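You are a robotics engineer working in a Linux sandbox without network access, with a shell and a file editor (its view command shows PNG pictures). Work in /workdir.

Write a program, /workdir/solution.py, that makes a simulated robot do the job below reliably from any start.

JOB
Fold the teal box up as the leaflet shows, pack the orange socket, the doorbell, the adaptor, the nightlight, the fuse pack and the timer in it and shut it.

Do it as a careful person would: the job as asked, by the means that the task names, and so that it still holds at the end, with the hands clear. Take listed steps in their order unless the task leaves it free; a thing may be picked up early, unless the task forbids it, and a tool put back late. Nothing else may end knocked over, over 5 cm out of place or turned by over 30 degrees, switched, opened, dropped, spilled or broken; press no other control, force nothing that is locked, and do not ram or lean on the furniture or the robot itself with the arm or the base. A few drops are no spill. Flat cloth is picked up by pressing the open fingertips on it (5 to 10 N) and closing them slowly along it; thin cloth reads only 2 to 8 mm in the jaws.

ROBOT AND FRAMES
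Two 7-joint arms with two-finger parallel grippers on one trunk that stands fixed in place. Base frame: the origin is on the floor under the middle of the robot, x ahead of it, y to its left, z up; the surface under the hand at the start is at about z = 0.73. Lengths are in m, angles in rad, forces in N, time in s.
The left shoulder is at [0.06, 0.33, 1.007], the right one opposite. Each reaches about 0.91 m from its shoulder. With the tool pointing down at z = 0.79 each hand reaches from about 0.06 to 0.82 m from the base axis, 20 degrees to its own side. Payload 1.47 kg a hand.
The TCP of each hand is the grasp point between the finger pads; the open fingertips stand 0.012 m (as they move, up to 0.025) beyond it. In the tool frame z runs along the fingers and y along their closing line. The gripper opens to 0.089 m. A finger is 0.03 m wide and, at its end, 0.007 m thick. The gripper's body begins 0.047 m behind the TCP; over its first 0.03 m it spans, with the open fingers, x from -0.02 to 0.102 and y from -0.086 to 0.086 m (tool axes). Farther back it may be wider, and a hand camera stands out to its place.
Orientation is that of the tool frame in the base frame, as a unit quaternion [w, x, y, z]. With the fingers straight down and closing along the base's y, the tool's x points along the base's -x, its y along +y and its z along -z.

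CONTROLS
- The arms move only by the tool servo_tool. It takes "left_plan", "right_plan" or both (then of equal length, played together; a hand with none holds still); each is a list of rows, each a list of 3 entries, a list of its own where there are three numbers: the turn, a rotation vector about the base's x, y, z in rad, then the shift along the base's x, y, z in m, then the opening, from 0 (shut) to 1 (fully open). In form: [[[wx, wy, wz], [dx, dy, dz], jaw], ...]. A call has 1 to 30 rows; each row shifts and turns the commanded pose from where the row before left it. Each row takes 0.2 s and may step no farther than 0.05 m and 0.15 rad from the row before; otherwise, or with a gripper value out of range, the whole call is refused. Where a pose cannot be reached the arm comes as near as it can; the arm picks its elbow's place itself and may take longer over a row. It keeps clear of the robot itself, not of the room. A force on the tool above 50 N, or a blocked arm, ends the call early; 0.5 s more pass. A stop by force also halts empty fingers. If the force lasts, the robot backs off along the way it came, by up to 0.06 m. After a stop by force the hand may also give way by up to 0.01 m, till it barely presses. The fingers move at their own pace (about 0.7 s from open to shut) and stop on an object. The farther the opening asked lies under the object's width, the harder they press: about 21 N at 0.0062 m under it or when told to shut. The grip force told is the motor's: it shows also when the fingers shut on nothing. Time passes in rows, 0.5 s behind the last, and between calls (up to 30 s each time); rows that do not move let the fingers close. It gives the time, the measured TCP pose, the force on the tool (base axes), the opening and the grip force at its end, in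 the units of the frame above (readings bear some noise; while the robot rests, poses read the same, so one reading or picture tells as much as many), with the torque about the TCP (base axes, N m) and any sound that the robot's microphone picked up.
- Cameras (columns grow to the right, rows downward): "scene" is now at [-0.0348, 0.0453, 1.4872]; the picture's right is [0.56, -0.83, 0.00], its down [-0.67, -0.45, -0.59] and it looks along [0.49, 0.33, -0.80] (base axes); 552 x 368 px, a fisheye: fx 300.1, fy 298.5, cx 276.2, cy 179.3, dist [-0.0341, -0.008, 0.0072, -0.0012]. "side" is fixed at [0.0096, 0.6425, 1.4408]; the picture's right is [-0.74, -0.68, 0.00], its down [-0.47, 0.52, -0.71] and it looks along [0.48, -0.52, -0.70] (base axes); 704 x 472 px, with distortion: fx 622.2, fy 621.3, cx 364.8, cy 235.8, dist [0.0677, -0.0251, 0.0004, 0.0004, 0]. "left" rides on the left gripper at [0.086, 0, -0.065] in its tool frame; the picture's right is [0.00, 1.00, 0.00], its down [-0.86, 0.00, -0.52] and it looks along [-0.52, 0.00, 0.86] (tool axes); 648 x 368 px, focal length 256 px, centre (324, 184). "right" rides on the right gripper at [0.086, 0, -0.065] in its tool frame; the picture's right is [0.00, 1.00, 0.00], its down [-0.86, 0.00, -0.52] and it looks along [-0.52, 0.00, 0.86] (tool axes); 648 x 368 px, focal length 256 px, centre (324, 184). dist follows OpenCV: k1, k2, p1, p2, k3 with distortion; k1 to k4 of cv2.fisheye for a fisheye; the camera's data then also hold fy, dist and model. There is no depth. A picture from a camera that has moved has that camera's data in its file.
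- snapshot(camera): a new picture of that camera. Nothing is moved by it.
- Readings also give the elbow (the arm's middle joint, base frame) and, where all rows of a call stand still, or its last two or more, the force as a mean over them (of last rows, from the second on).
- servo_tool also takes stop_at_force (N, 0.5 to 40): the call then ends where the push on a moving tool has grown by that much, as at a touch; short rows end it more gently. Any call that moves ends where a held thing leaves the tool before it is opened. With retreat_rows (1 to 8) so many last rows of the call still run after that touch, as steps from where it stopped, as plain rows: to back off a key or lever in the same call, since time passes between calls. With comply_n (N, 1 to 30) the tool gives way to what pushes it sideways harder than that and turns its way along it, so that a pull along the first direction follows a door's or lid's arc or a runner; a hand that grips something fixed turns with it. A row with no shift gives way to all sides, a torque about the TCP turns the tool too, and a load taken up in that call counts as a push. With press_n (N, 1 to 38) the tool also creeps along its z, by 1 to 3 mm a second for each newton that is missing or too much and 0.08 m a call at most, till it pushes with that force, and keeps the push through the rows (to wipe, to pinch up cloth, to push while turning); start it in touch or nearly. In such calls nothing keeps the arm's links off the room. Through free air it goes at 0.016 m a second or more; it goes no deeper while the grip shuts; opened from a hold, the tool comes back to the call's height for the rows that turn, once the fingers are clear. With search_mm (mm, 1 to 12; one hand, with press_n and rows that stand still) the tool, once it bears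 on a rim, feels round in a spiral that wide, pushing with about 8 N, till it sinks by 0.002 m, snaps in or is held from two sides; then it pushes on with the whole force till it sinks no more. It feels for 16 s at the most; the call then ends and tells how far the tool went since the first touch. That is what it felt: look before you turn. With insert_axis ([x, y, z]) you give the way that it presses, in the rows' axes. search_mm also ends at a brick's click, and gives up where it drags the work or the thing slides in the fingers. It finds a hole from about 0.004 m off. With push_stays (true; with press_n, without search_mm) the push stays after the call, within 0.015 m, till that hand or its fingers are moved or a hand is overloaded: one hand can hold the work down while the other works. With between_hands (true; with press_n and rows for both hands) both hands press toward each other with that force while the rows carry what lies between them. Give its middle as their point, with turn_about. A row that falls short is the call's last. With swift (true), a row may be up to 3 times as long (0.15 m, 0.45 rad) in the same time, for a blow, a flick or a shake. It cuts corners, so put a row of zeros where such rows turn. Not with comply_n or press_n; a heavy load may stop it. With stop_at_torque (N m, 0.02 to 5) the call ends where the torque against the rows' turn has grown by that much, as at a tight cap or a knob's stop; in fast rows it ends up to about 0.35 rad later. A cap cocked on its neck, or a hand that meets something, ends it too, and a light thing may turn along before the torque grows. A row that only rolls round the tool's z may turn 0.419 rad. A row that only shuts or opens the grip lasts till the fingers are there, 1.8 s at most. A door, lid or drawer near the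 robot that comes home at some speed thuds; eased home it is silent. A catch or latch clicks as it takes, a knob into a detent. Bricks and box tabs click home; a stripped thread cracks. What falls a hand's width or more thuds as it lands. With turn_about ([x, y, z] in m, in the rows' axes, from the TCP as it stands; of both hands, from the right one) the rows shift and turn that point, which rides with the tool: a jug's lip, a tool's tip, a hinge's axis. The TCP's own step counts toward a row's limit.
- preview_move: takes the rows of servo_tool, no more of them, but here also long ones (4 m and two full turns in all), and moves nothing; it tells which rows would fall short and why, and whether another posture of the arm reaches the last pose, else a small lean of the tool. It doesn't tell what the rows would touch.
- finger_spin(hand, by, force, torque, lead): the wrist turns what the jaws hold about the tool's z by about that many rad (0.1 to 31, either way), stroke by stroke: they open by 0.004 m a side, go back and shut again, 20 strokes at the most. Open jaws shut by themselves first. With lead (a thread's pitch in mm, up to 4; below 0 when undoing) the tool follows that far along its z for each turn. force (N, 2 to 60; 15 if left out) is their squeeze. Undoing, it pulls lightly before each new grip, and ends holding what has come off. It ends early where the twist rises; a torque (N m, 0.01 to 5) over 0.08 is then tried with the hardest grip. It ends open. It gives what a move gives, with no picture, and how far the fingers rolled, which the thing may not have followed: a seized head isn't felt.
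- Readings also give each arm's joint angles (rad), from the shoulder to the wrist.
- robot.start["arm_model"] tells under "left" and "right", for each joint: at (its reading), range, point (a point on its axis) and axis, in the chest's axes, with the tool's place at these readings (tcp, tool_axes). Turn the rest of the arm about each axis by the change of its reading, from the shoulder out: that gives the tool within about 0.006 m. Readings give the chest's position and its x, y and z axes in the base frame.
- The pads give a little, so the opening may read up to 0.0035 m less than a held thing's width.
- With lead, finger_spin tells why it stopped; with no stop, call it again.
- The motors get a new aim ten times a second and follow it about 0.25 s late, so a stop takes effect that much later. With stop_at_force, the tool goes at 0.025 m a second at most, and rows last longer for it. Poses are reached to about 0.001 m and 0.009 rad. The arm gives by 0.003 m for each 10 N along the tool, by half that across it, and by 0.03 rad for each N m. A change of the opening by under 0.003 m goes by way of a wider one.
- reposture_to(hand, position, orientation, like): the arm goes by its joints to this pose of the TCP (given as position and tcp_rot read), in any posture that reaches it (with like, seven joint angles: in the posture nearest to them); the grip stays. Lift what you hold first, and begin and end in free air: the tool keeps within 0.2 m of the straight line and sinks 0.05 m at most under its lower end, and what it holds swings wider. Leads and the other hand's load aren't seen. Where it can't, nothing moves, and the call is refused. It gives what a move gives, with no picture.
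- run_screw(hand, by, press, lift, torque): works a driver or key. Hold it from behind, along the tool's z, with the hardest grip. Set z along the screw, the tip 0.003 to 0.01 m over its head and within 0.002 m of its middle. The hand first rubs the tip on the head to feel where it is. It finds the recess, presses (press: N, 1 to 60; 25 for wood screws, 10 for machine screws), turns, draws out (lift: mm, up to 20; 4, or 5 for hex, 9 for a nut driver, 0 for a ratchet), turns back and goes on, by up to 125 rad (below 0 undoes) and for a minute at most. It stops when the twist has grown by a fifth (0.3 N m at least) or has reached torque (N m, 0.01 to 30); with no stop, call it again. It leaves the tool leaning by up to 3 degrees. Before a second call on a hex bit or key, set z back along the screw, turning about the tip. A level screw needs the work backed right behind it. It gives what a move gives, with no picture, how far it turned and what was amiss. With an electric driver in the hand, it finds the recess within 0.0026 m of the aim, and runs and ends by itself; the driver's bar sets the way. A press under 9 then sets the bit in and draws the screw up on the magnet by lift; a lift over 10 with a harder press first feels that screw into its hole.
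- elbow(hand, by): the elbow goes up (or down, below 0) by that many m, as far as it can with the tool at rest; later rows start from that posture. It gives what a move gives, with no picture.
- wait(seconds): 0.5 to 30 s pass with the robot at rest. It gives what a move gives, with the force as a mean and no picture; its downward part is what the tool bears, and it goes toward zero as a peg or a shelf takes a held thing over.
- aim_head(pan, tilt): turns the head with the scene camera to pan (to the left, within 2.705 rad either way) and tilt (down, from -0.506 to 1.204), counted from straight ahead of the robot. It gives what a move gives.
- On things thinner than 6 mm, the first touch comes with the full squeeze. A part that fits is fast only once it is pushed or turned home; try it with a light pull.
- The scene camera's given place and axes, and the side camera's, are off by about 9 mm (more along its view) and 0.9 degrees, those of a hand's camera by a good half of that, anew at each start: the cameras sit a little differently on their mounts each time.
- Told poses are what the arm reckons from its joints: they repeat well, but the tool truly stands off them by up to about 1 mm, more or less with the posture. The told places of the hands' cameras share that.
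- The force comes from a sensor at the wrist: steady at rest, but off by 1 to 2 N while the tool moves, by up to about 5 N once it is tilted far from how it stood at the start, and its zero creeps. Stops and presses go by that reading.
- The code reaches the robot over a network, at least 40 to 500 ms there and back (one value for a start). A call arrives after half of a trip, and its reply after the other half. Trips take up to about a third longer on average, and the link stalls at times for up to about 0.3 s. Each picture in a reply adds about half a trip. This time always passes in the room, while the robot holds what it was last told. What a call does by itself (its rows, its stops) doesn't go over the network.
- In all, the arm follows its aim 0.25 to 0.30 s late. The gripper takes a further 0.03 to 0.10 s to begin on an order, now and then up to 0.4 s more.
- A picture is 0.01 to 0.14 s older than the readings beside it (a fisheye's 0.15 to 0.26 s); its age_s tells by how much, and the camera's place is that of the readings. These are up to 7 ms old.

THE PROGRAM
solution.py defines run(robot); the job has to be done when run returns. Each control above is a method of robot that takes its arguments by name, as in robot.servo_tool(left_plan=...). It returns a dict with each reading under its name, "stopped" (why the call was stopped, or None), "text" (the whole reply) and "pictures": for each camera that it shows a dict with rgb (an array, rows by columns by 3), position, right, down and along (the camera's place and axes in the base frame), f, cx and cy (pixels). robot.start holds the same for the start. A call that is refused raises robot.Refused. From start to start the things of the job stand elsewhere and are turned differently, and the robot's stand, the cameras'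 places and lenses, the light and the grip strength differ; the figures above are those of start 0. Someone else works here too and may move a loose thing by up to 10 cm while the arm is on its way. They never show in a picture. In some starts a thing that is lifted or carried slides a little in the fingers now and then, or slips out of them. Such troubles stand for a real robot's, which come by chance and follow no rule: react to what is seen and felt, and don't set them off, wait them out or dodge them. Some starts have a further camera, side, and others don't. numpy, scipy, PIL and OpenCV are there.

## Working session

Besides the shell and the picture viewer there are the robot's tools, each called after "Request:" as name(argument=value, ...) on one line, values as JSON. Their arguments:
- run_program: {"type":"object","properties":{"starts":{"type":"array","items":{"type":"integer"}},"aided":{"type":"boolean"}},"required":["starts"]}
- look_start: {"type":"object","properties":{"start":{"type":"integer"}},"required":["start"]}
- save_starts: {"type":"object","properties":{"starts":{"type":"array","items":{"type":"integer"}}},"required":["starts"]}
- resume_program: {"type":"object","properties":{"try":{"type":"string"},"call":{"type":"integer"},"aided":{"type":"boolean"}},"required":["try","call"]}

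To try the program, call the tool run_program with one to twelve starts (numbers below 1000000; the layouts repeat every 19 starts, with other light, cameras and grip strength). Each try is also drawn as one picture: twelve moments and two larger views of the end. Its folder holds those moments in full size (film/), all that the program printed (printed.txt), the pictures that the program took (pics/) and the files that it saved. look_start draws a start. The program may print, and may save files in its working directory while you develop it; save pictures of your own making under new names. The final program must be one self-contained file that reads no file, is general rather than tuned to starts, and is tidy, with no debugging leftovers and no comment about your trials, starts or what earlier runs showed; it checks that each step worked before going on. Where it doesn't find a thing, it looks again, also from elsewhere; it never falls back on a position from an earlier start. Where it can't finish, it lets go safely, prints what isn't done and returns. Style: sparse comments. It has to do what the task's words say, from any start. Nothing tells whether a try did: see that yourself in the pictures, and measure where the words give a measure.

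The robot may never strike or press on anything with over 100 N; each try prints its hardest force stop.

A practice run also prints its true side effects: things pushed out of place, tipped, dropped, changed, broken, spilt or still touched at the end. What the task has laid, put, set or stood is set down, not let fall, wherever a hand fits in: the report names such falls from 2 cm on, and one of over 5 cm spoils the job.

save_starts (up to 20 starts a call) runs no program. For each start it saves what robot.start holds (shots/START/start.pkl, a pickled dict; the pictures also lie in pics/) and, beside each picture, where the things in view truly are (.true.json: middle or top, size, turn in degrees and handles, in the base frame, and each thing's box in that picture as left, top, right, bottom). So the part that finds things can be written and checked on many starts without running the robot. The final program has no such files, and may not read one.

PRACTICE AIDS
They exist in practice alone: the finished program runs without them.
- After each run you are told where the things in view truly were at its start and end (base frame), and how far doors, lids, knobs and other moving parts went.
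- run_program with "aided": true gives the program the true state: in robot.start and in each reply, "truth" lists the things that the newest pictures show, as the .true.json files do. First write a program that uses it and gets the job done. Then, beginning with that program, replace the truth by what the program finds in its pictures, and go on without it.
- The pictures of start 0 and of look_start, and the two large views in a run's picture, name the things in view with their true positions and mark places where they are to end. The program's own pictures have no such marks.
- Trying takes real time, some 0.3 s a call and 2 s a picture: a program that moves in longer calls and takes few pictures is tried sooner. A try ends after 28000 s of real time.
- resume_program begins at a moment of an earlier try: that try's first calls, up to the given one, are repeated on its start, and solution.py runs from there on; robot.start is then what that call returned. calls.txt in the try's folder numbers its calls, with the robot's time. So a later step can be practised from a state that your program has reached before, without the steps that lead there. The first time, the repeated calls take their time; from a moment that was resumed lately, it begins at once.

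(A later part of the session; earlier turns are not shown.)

Request:
run_program(starts=[1,3,5,7,9,13,16,17], aided=true)

```text
start 1: the program ran to its end; ended at 295 s after 188 calls; force stops 0; side effects: timer was let fall 4 cm into its place; picture: runs/057_start1/film.png
truly, at the start (base frame, m): teal box middle [0.466, -0.061, 0.731], turned -180.0 degrees; orange socket middle [0.256, 0.146, 0.74], turned 95.0 degrees; teal box inside top [0.466, -0.063, 0.733], turned -180.0 degrees; doorbell middle [0.585, 0.172, 0.74], turned -174.0 degrees; adaptor middle [0.315, 0.355, 0.74], turned 157.0 degrees; nightlight middle [0.612, 0.281, 0.74], turned -25.0 degrees; fuse pack middle [0.394, 0.261, 0.74], turned -86.0 degrees; timer middle [0.385, 0.186, 0.74], turned -177.0 degrees; teal box front wall middle [0.466, 0.037, 0.731], turned to -0.0 degrees (shut 90.0, open 0.0); teal box wall top middle [0.466, 0.065, 0.731], turned to -0.0 degrees (shut 90.0, open 0.0); teal box inner wall middle [0.466, 0.093, 0.731], turned to -0.0 degrees (shut 90.0, open 0.0); teal box right front ear middle [0.35, 0.038, 0.731], turned to -0.0 degrees (shut 90.0, open 0.0); teal box left front ear middle [0.582, 0.039, 0.731], turned to -0.0 degrees (shut 90.0, open 0.0); teal box right side middle [0.35, -0.062, 0.731], turned to 0.0 degrees (shut 90.0, open 0.0); teal box left side middle [0.582, -0.061, 0.731], turned to 0.0 degrees (shut 90.0, open 0.0); teal box back wall middle [0.467, -0.16, 0.731], turned to -0.0 degrees (shut 90.0, open 0.0)
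truly, at the end (base frame, m): teal box middle [0.466, -0.061, 0.731], turned -180.0 degrees; orange socket middle [0.398, 0.424, 0.74], turned 90.0 degrees; teal box inside top [0.466, -0.063, 0.733], turned -180.0 degrees; doorbell middle [0.476, 0.276, 0.74], turned 93.0 degrees; adaptor middle [0.311, 0.383, 0.74], turned -3.0 degrees; nightlight middle [0.483, 0.388, 0.74], turned -136.0 degrees; fuse pack middle [0.394, 0.261, 0.74], turned -86.0 degrees; timer middle [0.349, 0.315, 0.74], turned -77.0 degrees; teal box back wall middle [0.467, -0.16, 0.731], turned to -0.0 degrees (shut 90.0, open 0.0); teal box lid middle [0.467, -0.254, 0.731], turned to 0.0 degrees (shut 90.0, open 0.0); teal box right back ear middle [0.351, -0.16, 0.731], turned to 0.0 degrees (shut 90.0, open 0.0); teal box right lid wing middle [0.362, -0.257, 0.731], turned to 0.0 degrees (shut 90.0, open 0.0); teal box lid flap middle [0.468, -0.343, 0.731], turned to 0.0 degrees (shut 90.0, open 0.0); teal box left lid wing middle [0.573, -0.256, 0.731], turned to 0.0 degrees (shut 90.0, open 0.0); teal box left back ear middle [0.583, -0.159, 0.731], turned to 0.0 degrees (shut 90.0, open 0.0); teal box right side middle [0.35, -0.062, 0.731], turned to 0.0 degrees (shut 90.0, open 0.0)
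truly, parts that move: teal box front wall turns from 90 (shut) to 0 (open) degrees: -0 at the start, -0 to -0 on the way, -0 at the end; teal box wall top turns from 90 (shut) to 0 (open) degrees: -0 at the start, -0 to -0 on the way, -0 at the end; teal box inner wall turns from 90 (shut) to 0 (open) degrees: -0 at the start, -0 to -0 on the way, -0 at the end; teal box right front ear turns from 90 (shut) to 0 (open) degrees: -0 at the start, -0 to -0 on the way, -0 at the end; teal box left front ear turns from 90 (shut) to 0 (open) degrees: -0 at the start, -0 to -0 on the way, -0 at the end; teal box right side turns from 90 (shut) to 0 (open) degrees: 0 at the start, 0 to 0 on the way, 0 at the end; teal box left side turns from 90 (shut) to 0 (open) degrees: 0 at the start, 0 to 0 on the way, 0 at the end; teal box back wall turns from 90 (shut) to 0 (open) degrees: -0 at the start, -0 to -0 on the way, -0 at the end

start 3: the program ran to its end; ended at 1589 s after 1584 calls; force stops 0; side effects: adaptor was let fall 4 cm into its place; picture: runs/057_start3/film.png
truly, at the start (base frame, m): teal box middle [0.452, -0.196, 0.731], turned -163.0 degrees; orange socket middle [0.392, 0.067, 0.74], turned 91.0 degrees; teal box inside top [0.452, -0.198, 0.733], turned -163.0 degrees; doorbell middle [0.519, 0.03, 0.74], turned 76.0 degrees; adaptor middle [0.522, 0.115, 0.74], turned -139.0 degrees; nightlight middle [0.309, 0.106, 0.74], turned 179.0 degrees; fuse pack middle [0.646, 0.147, 0.74], turned 70.0 degrees; timer middle [0.631, -0.033, 0.74], turned -97.0 degrees; teal box front wall middle [0.423, -0.102, 0.731], turned to -0.0 degrees (shut 90.0, open 0.0); teal box right side middle [0.341, -0.23, 0.731], turned to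 0.0 degrees (shut 90.0, open 0.0); teal box wall top middle [0.415, -0.075, 0.731], turned to -0.0 degrees (shut 90.0, open 0.0); teal box back wall middle [0.481, -0.29, 0.731], turned to -0.0 degrees (shut 90.0, open 0.0); teal box right front ear middle [0.312, -0.135, 0.731], turned to -0.0 degrees (shut 90.0, open 0.0); teal box inner wall middle [0.406, -0.049, 0.731], turned to -0.0 degrees (shut 90.0, open 0.0); teal box left side middle [0.563, -0.162, 0.731], turned to 0.0 degrees (shut 90.0, open 0.0); teal box right back ear middle [0.37, -0.324, 0.731], turned to 0.0 degrees (shut 90.0, open 0.0)
truly, at the end (base frame, m): teal box middle [0.452, -0.196, 0.731], turned -163.0 degrees; orange socket middle [0.416, 0.276, 0.74], turned 180.0 degrees; teal box inside top [0.452, -0.198, 0.733], turned -163.0 degrees; doorbell middle [0.493, 0.422, 0.739], turned 178.0 degrees; adaptor middle [0.429, 0.277, 0.761], turned -91.0 degrees; nightlight middle [0.302, 0.275, 0.74], turned -90.0 degrees; fuse pack middle [0.64, 0.275, 0.74], turned 0.0 degrees; timer middle [0.631, 0.365, 0.74], turned -90.0 degrees; teal box right back ear middle [0.37, -0.324, 0.731], turned to 0.0 degrees (shut 90.0, open 0.0); teal box back wall middle [0.481, -0.29, 0.731], turned to -0.0 degrees (shut 90.0, open 0.0); teal box right lid wing middle [0.409, -0.414, 0.731], turned to 0.0 degrees (shut 90.0, open 0.0); teal box lid middle [0.509, -0.38, 0.731], turned to 0.0 degrees (shut 90.0, open 0.0); teal box right side middle [0.341, -0.23, 0.731], turned to 0.0 degrees (shut 90.0, open 0.0); teal box lid flap middle [0.535, -0.465, 0.731], turned to 0.0 degrees (shut 90.0, open 0.0); teal box left back ear middle [0.592, -0.255, 0.731], turned to 0.0 degrees (shut 90.0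, open 0.0); teal box left lid wing middle [0.611, -0.351, 0.731], turned to 0.0 degrees (shut 90.0, open 0.0)
truly, parts that move: teal box front wall turns from 90 (shut) to 0 (open) degrees: -0 at the start, -0 to -0 on the way, -0 at the end; teal box right side turns from 90 (shut) to 0 (open) degrees: 0 at the start, 0 to 0 on the way, 0 at the end; teal box wall top turns from 90 (shut) to 0 (open) degrees: -0 at the start, -0 to -0 on the way, -0 at the end; teal box back wall turns from 90 (shut) to 0 (open) degrees: -0 at the start, -0 to -0 on the way, -0 at the end; teal box right front ear turns from 90 (shut) to 0 (open) degrees: -0 at the start, -0 to -0 on the way, -0 at the end; teal box inner wall turns from 90 (shut) to 0 (open) degrees: -0 at the start, -0 to -0 on the way, -0 at the end; teal box left side turns from 90 (shut) to 0 (open) degrees: 0 at the start, 0 to 0 on the way, 0 at the end; teal box right back ear turns from 90 (shut) to 0 (open) degrees: 0 at the start, 0 to 0 on the way, 0 at the end

start 5: the program ran to its end; ended at 310 s after 207 calls; force stops 0; side effects: pk adaptor was dropped, not set down; adaptor was let fall 6 cm into its place; timer was let fall 4 cm into its place; picture: runs/057_start5/film.png
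truly, at the start (base frame, m): teal box middle [0.459, -0.228, 0.731], turned -148.0 degrees; orange socket middle [0.62, 0.209, 0.74], turned 11.0 degrees; teal box inside top [0.46, -0.229, 0.733], turned -148.0 degrees; doorbell middle [0.399, 0.097, 0.74], turned -127.0 degrees; adaptor middle [0.619, 0.091, 0.74], turned 102.0 degrees; nightlight middle [0.35, -0.037, 0.74], turned -87.0 degrees; fuse pack middle [0.483, 0.017, 0.74], turned -74.0 degrees; timer middle [0.612, 0.003, 0.74], turned 32.0 degrees; teal box front wall middle [0.406, -0.144, 0.731], turned to -0.0 degrees (shut 90.0, open 0.0); teal box wall top middle [0.391, -0.121, 0.731], turned to -0.0 degrees (shut 90.0, open 0.0); teal box inner wall middle [0.377, -0.097, 0.731], turned to -0.0 degrees (shut 90.0, open 0.0); teal box right front ear middle [0.307, -0.205, 0.731], turned to -0.0 degrees (shut 90.0, open 0.0); teal box right side middle [0.36, -0.29, 0.731], turned to 0.0 degrees (shut 90.0, open 0.0); teal box left front ear middle [0.504, -0.081, 0.731], turned to -0.0 degrees (shut 90.0, open 0.0); teal box left side middle [0.557, -0.166, 0.731], turned to 0.0 degrees (shut 90.0, open 0.0); teal box back wall middle [0.511, -0.311, 0.731], turned to -0.0 degrees (shut 90.0, open 0.0)
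truly, at the end (base frame, m): teal box middle [0.459, -0.228, 0.731], turned -148.0 degrees; orange socket middle [0.625, 0.27, 0.74], turned 5.0 degrees; teal box inside top [0.46, -0.229, 0.733], turned -148.0 degrees; doorbell middle [0.4, 0.275, 0.74], turned -90.0 degrees; adaptor middle [0.446, 0.446, 0.74], turned -56.0 degrees; nightlight middle [0.616, 0.363, 0.74], turned 92.0 degrees; fuse pack middle [0.516, 0.351, 0.74], turned -89.0 degrees; timer middle [0.456, 0.34, 0.74], turned 58.0 degrees; teal box right back ear middle [0.413, -0.373, 0.731], turned to 0.0 degrees (shut 90.0, open 0.0); teal box back wall middle [0.511, -0.311, 0.731], turned to -0.0 degrees (shut 90.0, open 0.0); teal box right side middle [0.36, -0.29, 0.731], turned to 0.0 degrees (shut 90.0, open 0.0); teal box right lid wing middle [0.473, -0.449, 0.731], turned to 0.0 degrees (shut 90.0, open 0.0); teal box lid middle [0.561, -0.391, 0.731], turned to 0.0 degrees (shut 90.0, open 0.0); teal box right front ear middle [0.307, -0.205, 0.731], turned to -0.0 degrees (shut 90.0, open 0.0); teal box lid flap middle [0.608, -0.466, 0.731], turned to 0.0 degrees (shut 90.0, open 0.0); teal box left back ear middle [0.609, -0.249, 0.731], turned to 0.0 degrees (shut 90.0, open 0.0)
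truly, parts that move: teal box front wall turns from 90 (shut) to 0 (open) degrees: -0 at the start, -0 to -0 on the way, -0 at the end; teal box wall top turns from 90 (shut) to 0 (open) degrees: -0 at the start, -0 to -0 on the way, -0 at the end; teal box inner wall turns from 90 (shut) to 0 (open) degrees: -0 at the start, -0 to -0 on the way, -0 at the end; teal box right front ear turns from 90 (shut) to 0 (open) degrees: -0 at the start, -0 to -0 on the way, -0 at the end; teal box right side turns from 90 (shut) to 0 (open) degrees: 0 at the start, 0 to 0 on the way, 0 at the end; teal box left front ear turns from 90 (shut) to 0 (open) degrees: -0 at the start, -0 to -0 on the way, -0 at the end; teal box left side turns from 90 (shut) to 0 (open) degrees: 0 at the start, 0 to 0 on the way, 0 at the end; teal box back wall turns from 90 (shut) to 0 (open) degrees: -0 at the start, -0 to -0 on the way, -0 at the end

start 7: the program ran to its end; ended at 262 s after 159 calls; force stops 0; side effects: pk fuses was dropped, not set down; pk timer was dropped, not set down; fuse pack was let fall 5 cm into its place; timer was let fall 7 cm into its place; picture: runs/057_start7/film.png
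truly, at the start (base frame, m): teal box middle [0.486, -0.064, 0.731], turned -167.0 degrees; orange socket middle [0.313, 0.351, 0.74], turned -70.0 degrees; teal box inside top [0.486, -0.066, 0.733], turned -167.0 degrees; doorbell middle [0.642, 0.293, 0.74], turned -94.0 degrees; adaptor middle [0.452, 0.156, 0.74], turned 91.0 degrees; nightlight middle [0.577, 0.421, 0.74], turned -6.0 degrees; fuse pack middle [0.498, 0.321, 0.74], turned -10.0 degrees; timer middle [0.527, 0.201, 0.74], turned -22.0 degrees; teal box right side middle [0.372, -0.091, 0.731], turned to 0.0 degrees (shut 90.0, open 0.0); teal box right front ear middle [0.35, 0.006, 0.731], turned to -0.0 degrees (shut 90.0, open 0.0); teal box front wall middle [0.463, 0.032, 0.731], turned to -0.0 degrees (shut 90.0, open 0.0); teal box wall top middle [0.457, 0.059, 0.731], turned to -0.0 degrees (shut 90.0, open 0.0); teal box right back ear middle [0.395, -0.187, 0.731], turned to 0.0 degrees (shut 90.0, open 0.0); teal box inner wall middle [0.45, 0.086, 0.731], turned to -0.0 degrees (shut 90.0, open 0.0); teal box back wall middle [0.508, -0.161, 0.731], turned to -0.0 degrees (shut 90.0, open 0.0); teal box left side middle [0.599, -0.038, 0.731], turned to 0.0 degrees (shut 90.0, open 0.0)
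truly, at the end (base frame, m): teal box middle [0.486, -0.064, 0.731], turned -167.0 degrees; orange socket middle [0.312, 0.351, 0.74], turned -70.0 degrees; teal box inside top [0.486, -0.066, 0.733], turned -167.0 degrees; doorbell middle [0.627, 0.348, 0.74], turned -135.0 degrees; adaptor middle [0.575, 0.266, 0.74], turned 45.0 degrees; nightlight middle [0.712, 0.41, 0.74], turned 90.0 degrees; fuse pack middle [0.406, 0.365, 0.74], turned 90.0 degrees; timer middle [0.485, 0.267, 0.74], turned -100.0 degrees; teal box right back ear middle [0.395, -0.187, 0.731], turned to 0.0 degrees (shut 90.0, open 0.0); teal box back wall middle [0.508, -0.161, 0.731], turned to -0.0 degrees (shut 90.0, open 0.0); teal box right lid wing middle [0.427, -0.279, 0.731], turned to 0.0 degrees (shut 90.0, open 0.0); teal box lid middle [0.529, -0.252, 0.731], turned to 0.0 degrees (shut 90.0, open 0.0); teal box right side middle [0.372, -0.091, 0.731], turned to 0.0 degrees (shut 90.0, open 0.0); teal box lid flap middle [0.55, -0.338, 0.731], turned to 0.0 degrees (shut 90.0, open 0.0); teal box left lid wing middle [0.633, -0.231, 0.731], turned to 0.0 degrees (shut 90.0, open 0.0); teal box left back ear middle [0.621, -0.134, 0.731], turned to 0.0 degrees (shut 90.0, open 0.0)
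truly, parts that move: teal box right side turns from 90 (shut) to 0 (open) degrees: 0 at the start, 0 to 0 on the way, 0 at the end; teal box right front ear turns from 90 (shut) to 0 (open) degrees: -0 at the start, -0 to -0 on the way, -0 at the end; teal box front wall turns from 90 (shut) to 0 (open) degrees: -0 at the start, -0 to -0 on the way, -0 at the end; teal box wall top turns from 90 (shut) to 0 (open) degrees: -0 at the start, -0 to -0 on the way, -0 at the end; teal box right back ear turns from 90 (shut) to 0 (open) degrees: 0 at the start, 0 to 0 on the way, 0 at the end; teal box inner wall turns from 90 (shut) to 0 (open) degrees: -0 at the start, -0 to -0 on the way, -0 at the end; teal box back wall turns from 90 (shut) to 0 (open) degrees: -0 at the start, -0 to -0 on the way, -0 at the end; teal box left side turns from 90 (shut) to 0 (open) degrees: 0 at the start, 0 to 0 on the way, 0 at the end

start 9: the program ran to its end; ended at 289 s after 175 calls; force stops 0; side effects: pk timer was dropped, not set down; timer was let fall 7 cm into its place; picture: runs/057_start9/film.png
truly, at the start (base frame, m): teal box middle [0.422, -0.035, 0.731], turned -175.0 degrees; orange socket middle [0.419, 0.262, 0.74], turned -180.0 degrees; teal box inside top [0.422, -0.037, 0.733], turned -175.0 degrees; doorbell middle [0.429, 0.384, 0.74], turned -91.0 degrees; adaptor middle [0.618, 0.311, 0.74], turned -179.0 degrees; nightlight middle [0.321, 0.336, 0.74], turned 120.0 degrees; fuse pack middle [0.469, 0.206, 0.74], turned -88.0 degrees; timer middle [0.543, 0.212, 0.74], turned 88.0 degrees; teal box left side middle [0.538, -0.025, 0.731], turned to 0.0 degrees (shut 90.0, open 0.0); teal box front wall middle [0.413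, 0.063, 0.731], turned to -0.0 degrees (shut 90.0, open 0.0); teal box back wall middle [0.431, -0.133, 0.731], turned to -0.0 degrees (shut 90.0, open 0.0); teal box left front ear middle [0.529, 0.075, 0.731], turned to -0.0 degrees (shut 90.0, open 0.0); teal box left back ear middle [0.546, -0.122, 0.731], turned to 0.0 degrees (shut 90.0, open 0.0); teal box wall top middle [0.411, 0.091, 0.731], turned to -0.0 degrees (shut 90.0, open 0.0); teal box inner wall middle [0.408, 0.118, 0.731], turned to -0.0 degrees (shut 90.0, open 0.0); teal box right side middle [0.306, -0.045, 0.731], turned to 0.0 degrees (shut 90.0, open 0.0)
truly, at the end (base frame, m): teal box middle [0.422, -0.035, 0.731], turned -175.0 degrees; orange socket middle [0.419, 0.261, 0.74], turned 179.0 degrees; teal box inside top [0.422, -0.037, 0.733], turned -175.0 degrees; doorbell middle [0.651, 0.424, 0.74], turned -164.0 degrees; adaptor middle [0.589, 0.359, 0.74], turned -42.0 degrees; nightlight middle [0.375, 0.417, 0.74], turned 45.0 degrees; fuse pack middle [0.519, 0.411, 0.74], turned 90.0 degrees; timer middle [0.474, 0.341, 0.74], turned -175.0 degrees; teal box back wall middle [0.431, -0.133, 0.731], turned to -0.0 degrees (shut 90.0, open 0.0); teal box lid middle [0.439, -0.226, 0.731], turned to 0.0 degrees (shut 90.0, open 0.0); teal box right lid wing middle [0.335, -0.239, 0.731], turned to 0.0 degrees (shut 90.0, open 0.0); teal box right back ear middle [0.315, -0.143, 0.731], turned to 0.0 degrees (shut 90.0, open 0.0); teal box lid flap middle [0.447, -0.315, 0.731], turned to 0.0 degrees (shut 90.0, open 0.0); teal box left lid wing middle [0.545, -0.22, 0.731], turned to 0.0 degrees (shut 90.0, open 0.0); teal box right side middle [0.306, -0.045, 0.731], turned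 to 0.0 degrees (shut 90.0, open 0.0); teal box left back ear middle [0.546, -0.122, 0.731], turned to 0.0 degrees (shut 90.0, open 0.0)
truly, parts that move: teal box left side turns from 90 (shut) to 0 (open) degrees: 0 at the start, 0 to 0 on the way, 0 at the end; teal box front wall turns from 90 (shut) to 0 (open) degrees: -0 at the start, -0 to -0 on the way, -0 at the end; teal box back wall turns from 90 (shut) to 0 (open) degrees: -0 at the start, -0 to -0 on the way, -0 at the end; teal box left front ear turns from 90 (shut) to 0 (open) degrees: -0 at the start, -0 to -0 on the way, -0 at the end; teal box left back ear turns from 90 (shut) to 0 (open) degrees: 0 at the start, 0 to 0 on the way, 0 at the end; teal box wall top turns from 90 (shut) to 0 (open) degrees: -0 at the start, -0 to -0 on the way, -0 at the end; teal box inner wall turns from 90 (shut) to 0 (open) degrees: -0 at the start, -0 to -0 on the way, -0 at the end; teal box right side turns from 90 (shut) to 0 (open) degrees: 0 at the start, 0 to 0 on the way, 0 at the end

start 13: the program ran to its end; ended at 392 s after 218 calls; force stops 0; side effects: adaptor was let fall 3 cm into its place; picture: runs/057_start13/film.png
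truly, at the start (base frame, m): teal box middle [0.41, -0.159, 0.732], turned -157.0 degrees; orange socket middle [0.334, 0.068, 0.74], turned -52.0 degrees; teal box inside top [0.411, -0.16, 0.733], turned -157.0 degrees; doorbell middle [0.49, 0.074, 0.74], turned -61.0 degrees; adaptor middle [0.481, 0.16, 0.74], turned -17.0 degrees; nightlight middle [0.54, 0.254, 0.74], turned -79.0 degrees; fuse pack middle [0.382, 0.199, 0.74], turned 5.0 degrees; timer middle [0.576, 0.052, 0.74], turned 31.0 degrees; teal box left side middle [0.517, -0.114, 0.732], turned to -0.0 degrees (shut 90.0, open 0.0); teal box back wall middle [0.448, -0.25, 0.732], turned to -0.1 degrees (shut 90.0, open 0.0); teal box front wall middle [0.372, -0.068, 0.732], turned to -0.0 degrees (shut 90.0, open 0.0); teal box left back ear middle [0.555, -0.205, 0.732], turned to -0.0 degrees (shut 90.0, open 0.0); teal box wall top middle [0.361, -0.042, 0.732], turned to 0.0 degrees (shut 90.0, open 0.0); teal box right side middle [0.303, -0.203, 0.732], turned to -0.0 degrees (shut 90.0, open 0.0); teal box left front ear middle [0.479, -0.022, 0.732], turned to -0.0 degrees (shut 90.0, open 0.0); teal box inner wall middle [0.351, -0.017, 0.732], turned to 0.0 degrees (shut 90.0, open 0.0)
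truly, at the end (base frame, m): teal box middle [0.41, -0.159, 0.732], turned -157.0 degrees; orange socket middle [0.453, 0.299, 0.74], turned 0.0 degrees; teal box inside top [0.411, -0.16, 0.733], turned -157.0 degrees; doorbell middle [0.562, 0.351, 0.74], turned 11.0 degrees; adaptor middle [0.613, 0.257, 0.74], turned 96.0 degrees; nightlight middle [0.54, 0.255, 0.74], turned -77.0 degrees; fuse pack middle [0.658, 0.372, 0.74], turned 176.0 degrees; timer middle [0.712, 0.276, 0.74], turned 90.0 degrees; teal box right back ear middle [0.341, -0.294, 0.732], turned to -0.0 degrees (shut 90.0, open 0.0); teal box right lid wing middle [0.388, -0.38, 0.731], turned to 0.0 degrees (shut 90.0, open 0.0); teal box back wall middle [0.448, -0.25, 0.732], turned to -0.1 degrees (shut 90.0, open 0.0); teal box lid middle [0.484, -0.336, 0.731], turned to 0.1 degrees (shut 90.0, open 0.0); teal box right side middle [0.303, -0.203, 0.732], turned to -0.0 degrees (shut 90.0, open 0.0); teal box lid flap middle [0.518, -0.418, 0.731], turned to -0.0 degrees (shut 90.0, open 0.0); teal box left back ear middle [0.555, -0.205, 0.732], turned to -0.0 degrees (shut 90.0, open 0.0); teal box left lid wing middle [0.583, -0.298, 0.731], turned to 0.0 degrees (shut 90.0, open 0.0)
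truly, parts that move: teal box left side turns from 90 (shut) to 0 (open) degrees: -0 at the start, -0 to -0 on the way, -0 at the end; teal box back wall turns from 90 (shut) to 0 (open) degrees: -0.1 at the start, -0.1 to -0.1 on the way, -0.1 at the end; teal box front wall turns from 90 (shut) to 0 (open) degrees: -0 at the start, -0 to -0 on the way, -0 at the end; teal box left back ear turns from 90 (shut) to 0 (open) degrees: -0 at the start, -0 to -0 on the way, -0 at the end; teal box wall top turns from 90 (shut) to 0 (open) degrees: 0 at the start, 0 to 0 on the way, 0 at the end; teal box right side turns from 90 (shut) to 0 (open) degrees: -0 at the start, -0 to -0 on the way, -0 at the end; teal box left front ear turns from 90 (shut) to 0 (open) degrees: -0 at the start, -0 to -0 on the way, -0 at the end; teal box inner wall turns from 90 (shut) to 0 (open) degrees: 0 at the start, 0 to 0 on the way, 0 at the end

start 16: the program ran to its end; ended at 962 s after 731 calls; force stops 0; side effects: pk adaptor was dropped, not set down; adaptor was let fall 6 cm into its place; timer was let fall 4 cm into its place; picture: runs/057_start16/film.png
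truly, at the start (base frame, m): teal box middle [0.402, 0.021, 0.731], turned -154.0 degrees; orange socket middle [0.325, 0.209, 0.74], turned -152.0 degrees; teal box inside top [0.403, 0.02, 0.733], turned -154.0 degrees; doorbell middle [0.557, 0.164, 0.74], turned -104.0 degrees; adaptor middle [0.645, 0.248, 0.74], turned 165.0 degrees; nightlight middle [0.278, 0.352, 0.74], turned 3.0 degrees; fuse pack middle [0.504, 0.29, 0.74], turned 30.0 degrees; timer middle [0.438, 0.189, 0.743], turned -67.0 degrees; teal box back wall middle [0.445, -0.067, 0.731], turned to -0.0 degrees (shut 90.0, open 0.0); teal box right side middle [0.298, -0.03, 0.731], turned to 0.0 degrees (shut 90.0, open 0.0); teal box right back ear middle [0.341, -0.118, 0.731], turned to 0.0 degrees (shut 90.0, open 0.0); teal box front wall middle [0.359, 0.11, 0.731], turned to -0.0 degrees (shut 90.0, open 0.0); teal box left side middle [0.506, 0.072, 0.731], turned to -0.0 degrees (shut 90.0, open 0.0); teal box lid middle [0.486, -0.151, 0.731], turned to 0.0 degrees (shut 90.0, open 0.0); teal box left back ear middle [0.549, -0.016, 0.731], turned to 0.0 degrees (shut 90.0, open 0.0); teal box right front ear middle [0.254, 0.06, 0.731], turned to -0.0 degrees (shut 90.0, open 0.0)
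truly, at the end (base frame, m): teal box middle [0.402, 0.021, 0.732], turned -154.0 degrees; orange socket middle [0.445, 0.334, 0.74], turned 90.0 degrees; teal box inside top [0.403, 0.02, 0.733], turned -154.0 degrees; doorbell middle [0.594, 0.366, 0.74], turned 45.0 degrees; adaptor middle [0.348, 0.421, 0.74], turned -63.0 degrees; nightlight middle [0.309, 0.357, 0.74], turned 0.0 degrees; fuse pack middle [0.55, 0.426, 0.74], turned 135.0 degrees; timer middle [0.354, 0.375, 0.747], turned -97.0 degrees; teal box right back ear middle [0.341, -0.118, 0.731], turned to 0.0 degrees (shut 90.0, open 0.0); teal box right lid wing middle [0.393, -0.201, 0.731], turned to 0.0 degrees (shut 90.0, open 0.0); teal box back wall middle [0.445, -0.068, 0.732], turned to -0.0 degrees (shut 90.0, open 0.0); teal box right side middle [0.297, -0.03, 0.731], turned to 0.0 degrees (shut 90.0, open 0.0); teal box lid middle [0.486, -0.152, 0.731], turned to -0.0 degrees (shut 90.0, open 0.0); teal box left front ear middle [0.462, 0.162, 0.732], turned to 0.0 degrees (shut 90.0, open 0.0); teal box lid flap middle [0.525, -0.231, 0.731], turned to 0.0 degrees (shut 90.0, open 0.0); teal box left back ear middle [0.549, -0.016, 0.731], turned to 0.0 degrees (shut 90.0, open 0.0)
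truly, parts that move: teal box back wall turns from 90 (shut) to 0 (open) degrees: -0 at the start, -0 to -0 on the way, -0 at the end; teal box right side turns from 90 (shut) to 0 (open) degrees: 0 at the start, 0 to 0 on the way, 0 at the end; teal box right back ear turns from 90 (shut) to 0 (open) degrees: 0 at the start, 0 to 0 on the way, 0 at the end; teal box front wall turns from 90 (shut) to 0 (open) degrees: -0 at the start, -0 to -0 on the way, -0 at the end; teal box left side turns from 90 (shut) to 0 (open) degrees: -0 at the start, -0 to -0 on the way, -0 at the end; teal box lid turns from 90 (shut) to 0 (open) degrees: 0 at the start, 0 to 0 on the way, -0 at the end; teal box left back ear turns from 90 (shut) to 0 (open) degrees: 0 at the start, 0 to 0 on the way, 0 at the end; teal box right front ear turns from 90 (shut) to 0 (open) degrees: -0 at the start, -0 to -0 on the way, -0 at the end

start 17: the program ran to its end; ended at 1307 s after 894 calls; force stops 0; side effects: nightlight was let fall 5 cm into its place; picture: runs/057_start17/film.png
truly, at the start (base frame, m): teal box middle [0.386, -0.214, 0.731], turned 171.0 degrees; orange socket middle [0.26, -0.008, 0.74], turned 7.0 degrees; teal box inside top [0.386, -0.216, 0.733], turned 171.0 degrees; doorbell middle [0.46, 0.031, 0.74], turned 75.0 degrees; adaptor middle [0.487, 0.135, 0.74], turned 49.0 degrees; nightlight middle [0.575, -0.054, 0.74], turned -81.0 degrees; fuse pack middle [0.525, 0.246, 0.74], turned -121.0 degrees; timer middle [0.327, 0.145, 0.74], turned 136.0 degrees; teal box front wall middle [0.402, -0.117, 0.731], turned to -0.0 degrees (shut 90.0, open 0.0); teal box left side middle [0.501, -0.233, 0.731], turned to 0.0 degrees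 (shut 90.0, open 0.0); teal box wall top middle [0.406, -0.089, 0.731], turned to -0.0 degrees (shut 90.0, open 0.0); teal box left front ear middle [0.517, -0.134, 0.731], turned to -0.0 degrees (shut 90.0, open 0.0); teal box back wall middle [0.371, -0.312, 0.731], turned to -0.0 degrees (shut 90.0, open 0.0); teal box inner wall middle [0.41, -0.062, 0.731], turned to -0.0 degrees (shut 90.0, open 0.0); teal box right side middle [0.272, -0.196, 0.731], turned to 0.0 degrees (shut 90.0, open 0.0); teal box left back ear middle [0.486, -0.329, 0.731], turned to 0.0 degrees (shut 90.0, open 0.0)
truly, at the end (base frame, m): 
truly, parts that move: teal box front wall turns from 90 (shut) to 0 (open) degrees: -0 at the start, -0 to -0 on the way, -0 at the end; teal box left side turns from 90 (shut) to 0 (open) degrees: 0 at the start, 0 to 0 on the way, 0 at the end; teal box wall top turns from 90 (shut) to 0 (open) degrees: -0 at the start, -0 to -0 on the way, -0 at the end; teal box left front ear turns from 90 (shut) to 0 (open) degrees: -0 at the start, -0 to -0 on the way, -0 at the end; teal box back wall turns from 90 (shut) to 0 (open) degrees: -0 at the start, -0 to -0 on the way, -0 at the end; teal box inner wall turns from 90 (shut) to 0 (open) degrees: -0 at the start, -0 to -0 on the way, -0 at the end; teal box right side turns from 90 (shut) to 0 (open) degrees: 0 at the start, 0 to 0 on the way, 0 at the end; teal box left back ear turns from 90 (shut) to 0 (open) degrees: 0 at the start, 0 to 0 on the way, 0 at the end
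```

```bash
cd /workdir; W=150 dev/lg 057 'FAILED|PRINT|FORCED|fallen|CLEARED False|Error|END' | sed 's/   spot //; s/True fallen //' | head -150
```

```text
## runs/057_start1
   FORCED DROP nightlight 0 80
nightlight v83 0s up MOVED 24 [372.9 271.7] -152 err [-0.6  0.8] 1 z34/30
nightlight v85 0s up [372.1 271.3] -152 err [0.3 0.7] 1 z34/30
nightlight v87 0s up [374.1 272.3] -152 err [-2.   0.8] 1 z34/30
nightlight v98 0s up [487.2 381.6] 134 err [1.5 1.4] -0 z10/10
orange socket v109 0s up MOVED 37 [398.6 362.1] 142 err [0.5 1.6] 1 z11/10
   FORCED DROP timer 0 119
timer v122 0s up [359.2 316.2] -173 err [1.8 0.7] -0 z9/10
orange socket v124 0s up [398.8 362.1] 142 err [0.4 1.5] 1 z11/10
orange socket v126 0s up [398.8 362. ] 142 err [0.3 1.5] 1 z11/10
orange socket v137 0s up [396.8 424.1] 90 err [0.1 1.2] -0 z10/10
   FORCED DROP doorbell 2 167
doorbell v170 0s up MOVED 47 [405.9 321.8] -98 err [-0.4  1.1] 1 z9/10
doorbell v174 0s up [406.5 322. ] -99 err [-0.1  0.5] 0 z9/10
doorbell v177 0s up [406.6 322.2] -99 err [0.1 0.4] 0 z9/10
doorbell v188 0s up [474.5 275.7] -87 err [-0.3  1.5] 0 z9/10
== END 188 295.3
## runs/057_start13
   FORCED DROP doorbell 2 110
doorbell v113 0s BLOT 35x24 MOVED 59 [509.9 271.3] 45 err [-30.2  -0.9] 77 z19/30
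doorbell v130 0s up MOVED 38 [535.  256.5] 148 err [-1.1 -0.1] -0 z33/30
doorbell v132 0s up [535.2 254.8] 147 err [-0.  -1.5] -1 z33/30
doorbell v134 0s up [535.7 254.5] 148 err [ 0.5 -1.4] -0 z33/30
doorbell v145 0s up [563.2 335.7] -180 err [-1.8 -0.3] 0 z9/10
   FORCED DROP adaptor 0 155
adaptor v158 0s up [600.7 255.7] 4 err [-2.4 -0.1] -2 z10/10
   FORCED DROP fuse pack 2 169
fuse pack v172 0s up MOVED 27 [600.3 290. ] 6 err [-2.8 -0.8] -0 z10/10
fuse pack v175 0s up [601.2 292. ] 6 err [-1.7  1.2] 0 z10/10
fuse pack v177 0s up [601.2 292.6] 6 err [-1.6  1.8] 0 z10/10
fuse pack v190 0s up [655.  366.7] 90 err [-0.3  3. ] 0 z10/10
   FORCED DROP orange socket 1 201
orange socket v205 0s BLOT 98x27 MOVED 77 [597.  327.8] 9 err [-6.1  6.7] 1 z19/18
orange socket v207 0s BLOT 98x23 [596.8 320.2] 8 err [-7.4 -0.8] -0 z19/18
orange socket v218 0s up MOVED 9 [450.7 298.4] 0 err [-2.3 -0.6] 0 z11/10
== END 218 391.4
## runs/057_start16
   FORCED DROP fuse pack 2 121
fuse pack v124 0s up MOVED 31 [482.  363.6] 173 err [ 0.  -0.4] -0 z34/31
fuse pack v126 0s up [482. 364.] 173 err [-0.  0.] 0 z34/31
fuse pack v128 0s up [482.1 363.9] 173 err [ 0.1 -0. ] 0 z34/31
fuse pack v141 0s up [548.9 424.8] 45 err [-1.7 -0.1] -0 z10/10
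   FORCED DROP adaptor 1 152
adaptor v156 0s up MOVED 96 [340.2 413.3] 32 err [20.3 -0.1] -179 z10/10
   FORCED DROP timer 0 168
timer v171 0s up [356.  373.7] 174 err [6.9 1.1] 1 z9/17
timer v196 1s down [363.  372.4] 176 err [-0.2  1.5] 3 z9/17
timer v199 1s BLOT 38x36 MOVED 24 [387.  369.4] 90 err [-24.4   1.5] -83 z19/17
timer v202 0s down MOVED 33 [354.1 374. ] 173 err [8.8 1. ] -0 z9/17
   CLEARED False
   FORCED DROP doorbell 2 455
doorbell v459 0s up MOVED 42 [529.4 416.4] -97 err [-2.5 -0.7] -0 z33/30
doorbell v462 0s down [529.6 417.9] 83 err [-1.  -0.7] -0 z33/30
doorbell v465 0s up [530.9 420. ] -97 err [ 1.2 -1.8] 0 z33/30
doorbell v478 0s up [592.3 365.9] -135 err [-1.3  1.2] -0 z9/10
orange socket v561 0s up [443.8 334.3] 90 err [0.3 1.2] 0 z10/10
orange socket v564 0s up [443.7 334.2] 90 err [0.2 1.3] 0 z10/10
orange socket v566 0s up [443.6 334.5] 90 err [0.5 1.4] 0 z10/10
orange socket v578 0s up [444.1 334.6] 90 err [0.6 0.9] 0 z10/10
orange socket v581 0s up [443.8 334.3] 90 err [0.3 1.2] 0 z10/10
orange socket v583 0s up [444.  334.9] 90 err [0.9 1. ] -0 z10/10
orange socket v595 0s up [444.5 334.3] 90 err [0.3 1.5] 0 z10/10
orange socket v598 0s up [444.3 334.5] 90 err [0.5 1.7] 0 z10/10
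orange socket v600 0s up [444.6 334.8] -90 err [0.8 1.4] 0 z10/10
orange socket v612 0s up [443.2 334.8] 90 err [-0.2  1.8] 0 z10/10
orange socket v615 0s up [443.2 334.9] 90 err [-0.1  1.8] -0 z10/10
orange socket v617 0s up [443.3 334.9] 90 err [-0.1  1.7] -0 z10/10
orange socket v629 0s up [443.5 334.2] 90 err [0.2 1.5] 0 z10/10
orange socket v632 0s up [443.4 334.7] 90 err [0.7 1.6] 0 z10/10
orange socket v634 0s up [443.9 334.4] -90 err [0.4 1.1] 0 z10/10
orange socket v646 0s up [443.5 334.5] 90 err [-0.5  1.5] -0 z10/10
orange socket v649 0s up [443.4 334.6] 90 err [-0.4  1.6] -0 z10/10
orange socket v651 0s up [443.4 335.1] -90 err [0.1 1.6] -0 z10/10
orange socket v663 0s up [443.5 334.3] -90 err [0.3 1.5] -0 z10/10
orange socket v666 0s up [443.5 334.3] 90 err [0.3 1.5] -0 z10/10
orange socket v668 0s up [443.5 334.9] 89 err [0.9 1.5] -1 z10/10
orange socket v680 0s up [444.2 334.9] 90 err [-0.1  1.8] 0 z10/10
orange socket v683 0s up [444.2 335. ] 90 err [0.  1.8] 0 z10/10
orange socket v685 0s up [444.2 335.3] 90 err [0.3 1.8] 0 z10/10
orange socket v697 0s up [444.2 335.1] 90 err [0.1 1.8] -0 z10/10
orange socket v700 0s up [444.2 335.1] 90 err [0.1 1.8] -0 z10/10
orange socket v702 0s up [444.2 335.7] 90 err [0.7 1.8] -0 z10/10
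orange socket v714 0s up [444.  333.8] 90 err [-0.2  1. ] -0 z10/10
orange socket v717 0s up [444.  334.2] 90 err [0.2 1. ] 0 z10/10
orange socket v719 0s up [444.1 334.1] 90 err [0.1 0.9] -0 z10/10
orange socket v731 0s up [443.7 334.3] 90 err [0.3 1.3] 0 z10/10
   CLEARED False
== END 731 961.9
## runs/057_start17
nightlight v123 0s up MOVED 83 [591.   39.8] 164 err [ 0.1 -1.5] 1 z10/10
nightlight v125 0s up [590.6  39.2] 164 err [ 0.2 -0.9] 1 z10/10
nightlight v127 0s up [591.1  39.1] 163 err [-0.3 -0.9] 0 z10/10
nightlight v140 0s up [716.8 275.2] 90 err [ 0.2 -1.8] 0 z10/10
   FORCED DROP doorbell 1 151
doorbell v155 0s up MOVED 74 [393.1 344.9] -150 err [ 0.9 -0.6] -1 z9/10
nightlight v158 0s up [716.6 275.5] 90 err [ 0.5 -1.6] 0 z10/10
nightlight v160 0s up [716.6 275.7] 90 err [ 0.7 -1.6] 0 z10/10
   FORCED DROP nightlight 2 169
nightlight v173 1s down MOVED 92 [349.5 281.7] -4 err [-32.8 152.1] -86 z34/30
doorbell v175 0s up MOVED 9 [383.6 345.8] -150 err [0.9 0.4] 0 z9/10
doorbell v177 0s up [383.6 345.8] -149 err [0.9 0.4] 1 z9/10
doorbell v189 0s up [416.7 381.2] 90 err [0.8 1.7] 0 z9/10
nightlight False fallen v191 1s down 
nightlight False fallen v194 1s down 
nightlight v196 1s down MOVED 35 [324.3 275.8] 0 err [-42.2 176.3] -82 z10/30
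orange socket v372 0s up [312.9 368.6] 167 err [ 0.9 -0.2] -0 z10/10
orange socket v374 0s up [312.9 368.9] 167 err [0.9 0.1] -0 z10/10
orange socket v376 0s up [312.6 368.9] 167 err [0.6 0.1] -0 z10/10
orange socket v387 0s up [311.1 365.4] 0 err [1.1 0.4] 0 z10/10
orange socket v389 0s up [310.8 365.5] 0 err [0.8 0.5] 0 z10/10
orange socket v391 0s up [311.  365.5] 0 err [1.  0.5] 0 z10/10
orange socket v402 0s up [310.8 365. ] -0 err [ 0.8 -0. ] -0 z10/10
   CLEARED False
orange socket v404 0s up [310.5 364.9] 0 err [ 0.5 -0.1] 0 z10/10
orange socket v406 0s up [310.7 365.3] 0 err [0.7 0.3] 0 z10/10
   FORCED DROP orange socket 0 412
orange socket v415 0s BLOT 98x24 MOVED 23 [370.7 220.2] 34 err [-3.7  0.3] 0 z19/18
orange socket v417 0s BLOT 98x23 [371.  219.4] 34 err [-4.  -0.5] 0 z19/18
orange socket v429 0s up MOVED 24 [314.  400.9] -3 err [1. 0.] -0 z10/10
orange socket v431 0s up [314.1 401.2] -3 err [1.1 0.2] -0 z10/10
orange socket v433 0s up [313.8 400.9] -3 err [ 0.8 -0. ] -0 z10/10
orange socket v444 0s up [310.9 394.5] 1 err [ 0.9 -0.5] 1 z10/11
orange socket v446 0s up [310.9 394.6] 0 err [ 0.9 -0.4] 0 z10/11
orange socket v448 0s up [311.1 394.9] 0 err [ 1.1 -0.1] 0 z10/11
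orange socket v459 0s up [310.6 395.3] -0 err [0.6 0.3] -0 z10/10
orange socket v461 0s up [310.6 395.3] -0 err [0.6 0.3] -0 z10/10
orange socket v463 0s up [310.4 395.4] -0 err [0.4 0.4] -0 z10/10
orange socket v474 0s up [311.4 395.3] -0 err [0.4 0.3] -0 z10/11
orange socket v476 0s up [311.2 395. ] -0 err [0.2 0. ] -0 z10/11
orange socket v478 0s up [310.9 395.2] -0 err [-0.1  0.2] -0 z10/11
orange socket v489 0s up [310.5 396.1] -0 err [0.5 0.1] -0 z10/10
orange socket v491 0s up [310.9 395.9] -0 err [ 0.9 -0.1] -0 z10/10
orange socket v493 0s up [310.8 395.9] -0 err [ 0.8 -0.1] -0 z10/10
orange socket v504 0s up [309.5 395.7] -0 err [0.5 0.7] -0 z10/10
orange socket v506 0s up [309.6 395.6] -0 err [0.6 0.6] -0 z10/10
orange socket v508 0s up [309.4 395.7] -0 err [0.4 0.7] -0 z10/10
orange socket v519 0s up [309.6 395.2] 0 err [0.6 0.2] 0 z10/11
orange socket v521 0s up [309.6 395.1] 0 err [0.6 0.1] 0 z10/11
orange socket v523 0s up [309.7 395.2] 0 err [0.7 0.2] 0 z10/11
orange socket v534 0s up [310.4 395.4] -0 err [1.4 0.4] -0 z10/10
orange socket v536 0s up [310.4 395.2] -0 err [1.4 0.2] -0 z10/10
orange socket v538 0s up [310.2 395.4] -0 err [1.2 0.4] -0 z10/10
orange socket v549 0s up [309.3 394.9] -0 err [ 0.3 -0.1] -0 z10/10
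orange socket v551 0s up [309.3 394.8] 0 err [ 0.3 -0.2] 0 z10/10
orange socket v553 0s up [309.2 394.8] -0 err [ 0.2 -0.2] -0 z10/10
orange socket v564 0s up [310.5 395.5] -0 err [0.5 0.5] -0 z10/10
orange socket v566 0s up [310.7 395.5] -0 err [0.7 0.5] -0 z10/10
orange socket v568 0s up [310.4 395.4] -0 err [0.4 0.4] -0 z10/10
orange socket v579 0s up [309.7 395.1] 0 err [0.7 0.1] 0 z10/10
```

```bash
cd /workdir; grep -E 'FORCED|fallen' runs/057_start3/log.txt | head -14 | cut -c1-140; sed -n '/FORCED DROP adaptor/,$p' runs/057_start3/log.txt | sed 's/ J\[[^]]*\]//g' | cut -c1-150| sed -n 1,24p; python3 dev/v.py 057_start16:156,171,199 057_start17:173 c=2 w=760
```

```text
   FORCED DROP doorbell 1 172
   spot doorbell True fallen v175 0s BLOT 34x18 MOVED 41 [591.8 305.6] 90 err [17.5  1.7] 5 z19/15
   spot doorbell True fallen v177 0s BLOT 68x18 MOVED 16 [594.8 289.6] 90 err [ 1.8 -2.6] 5 z19/15
   spot doorbell True fallen v179 0s BLOT 69x19 [593.4 289.8] 86 err [ 1.9 -1.2] 1 z19/15
   spot doorbell True fallen v191 0s up [491.  421.9] -2 err [2.  0.1] -0 z9/9
   FORCED DROP adaptor 2 201
   spot adaptor True fallen v205 0s up MOVED 33 [430.5 277.9] 179 err [ 7.5 -0.9] 0 z10/31
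   FORCED DROP adaptor 2 201
[202 298] look_again:857 |l [116.2 427.2  99.7] e[-0.2  0.6 -0.3] F[-0.3  0.5 -0.4] g0.0
[204 302] look_again:861 |l [116.  426.7 150. ] e[-0.4  0.1  0. ] F[-0.6  0.3 -0.6] g88.9 || left hand out of reach, approached as far as the arm can:
   spot adaptor True fallen v205 0s up MOVED 33 [430.5 277.9] 179 err [ 7.5 -0.9] 0 z10/31
[207 305] close_in:982 |l [  3.  491.9 151.9] e[0.1 0.5 0. ] F[-0.4  0.2 -0.4] g48.0 || left hand out of reach, approached as far as the arm can: row 
   spot nightlight True [310.6 274.7] -179 err [0.4 0.3] 1
[209 307] close_in:982 |l [  3.2 491.3  74.7] e[0.2 0.  0.8] F[-0.3  0.3 -0.5] g48.0
   spot nightlight False 
[211 308] look_again:857 |l [  3.3 491.3  99.5] e[ 0.1 -0.  -0.5] F[-0.8  0.7 -0.6] g48.0
[212 310] look_again:861 |l [  3.  491.3 149.6] e[ 0.  -0.  -0.4] F[-0.4  0.4 -0.6] g88.4
   spot nightlight True [310.5 274.9] -180 err [0.5 0.1] 0
[214 312] close_in:982 |l [  3.2 491.5 151.5] e[ 0.1 -0.1 -0.4] F[-0.6  0.3 -0.6] g48.4
   spot nightlight True [310.4 274.7] -180 err [0.6 0.3] 0
[216 314] close_in:982 |l [  2.5 491.1  74.1] e[-0.3 -0.3  0.2] F[-0.4  0.3 -0.4] g48.4
   spot nightlight False 
[218 315] look_again:857 |l [  2.5 491.2 100. ] e[-0.1  0.1  0. ] F[-0.4  0.2 -0.5] g48.4
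[219 316] look_again:861 |l [  2.6 491.1 150.3] e[-0.2 -0.3  0.3] F[-0.3  0.4 -0.6] g88.4
   spot nightlight True [310.5 274.9] 180 err [0.5 0.1] -0
[221 318] close_in:982 |l [  3.3 491.2 151.6] e[ 0.3 -0.3 -0.3] F[-0.5  0.3 -0.7] g48.4
   spot nightlight True [310.4 274.6] -180 err [0.6 0.4] 0
[223 320] close_in:982 |l [  3.  492.2  73.9] e[0.2 1.  0. ] F[-0.4  0.2 -0.6] g48.4
   spot nightlight False 
[225 322] look_again:857 |l [  3.  492.2  99.6] e[ 0.   0.  -0.4] F[-0.4  0.  -0.9] g48.4
[226 323] look_again:861 |l [  2.9 491.  150.4] e[ 0.1 -0.2  0.4] F[-0.2  0.3 -0.5] g88.4
```

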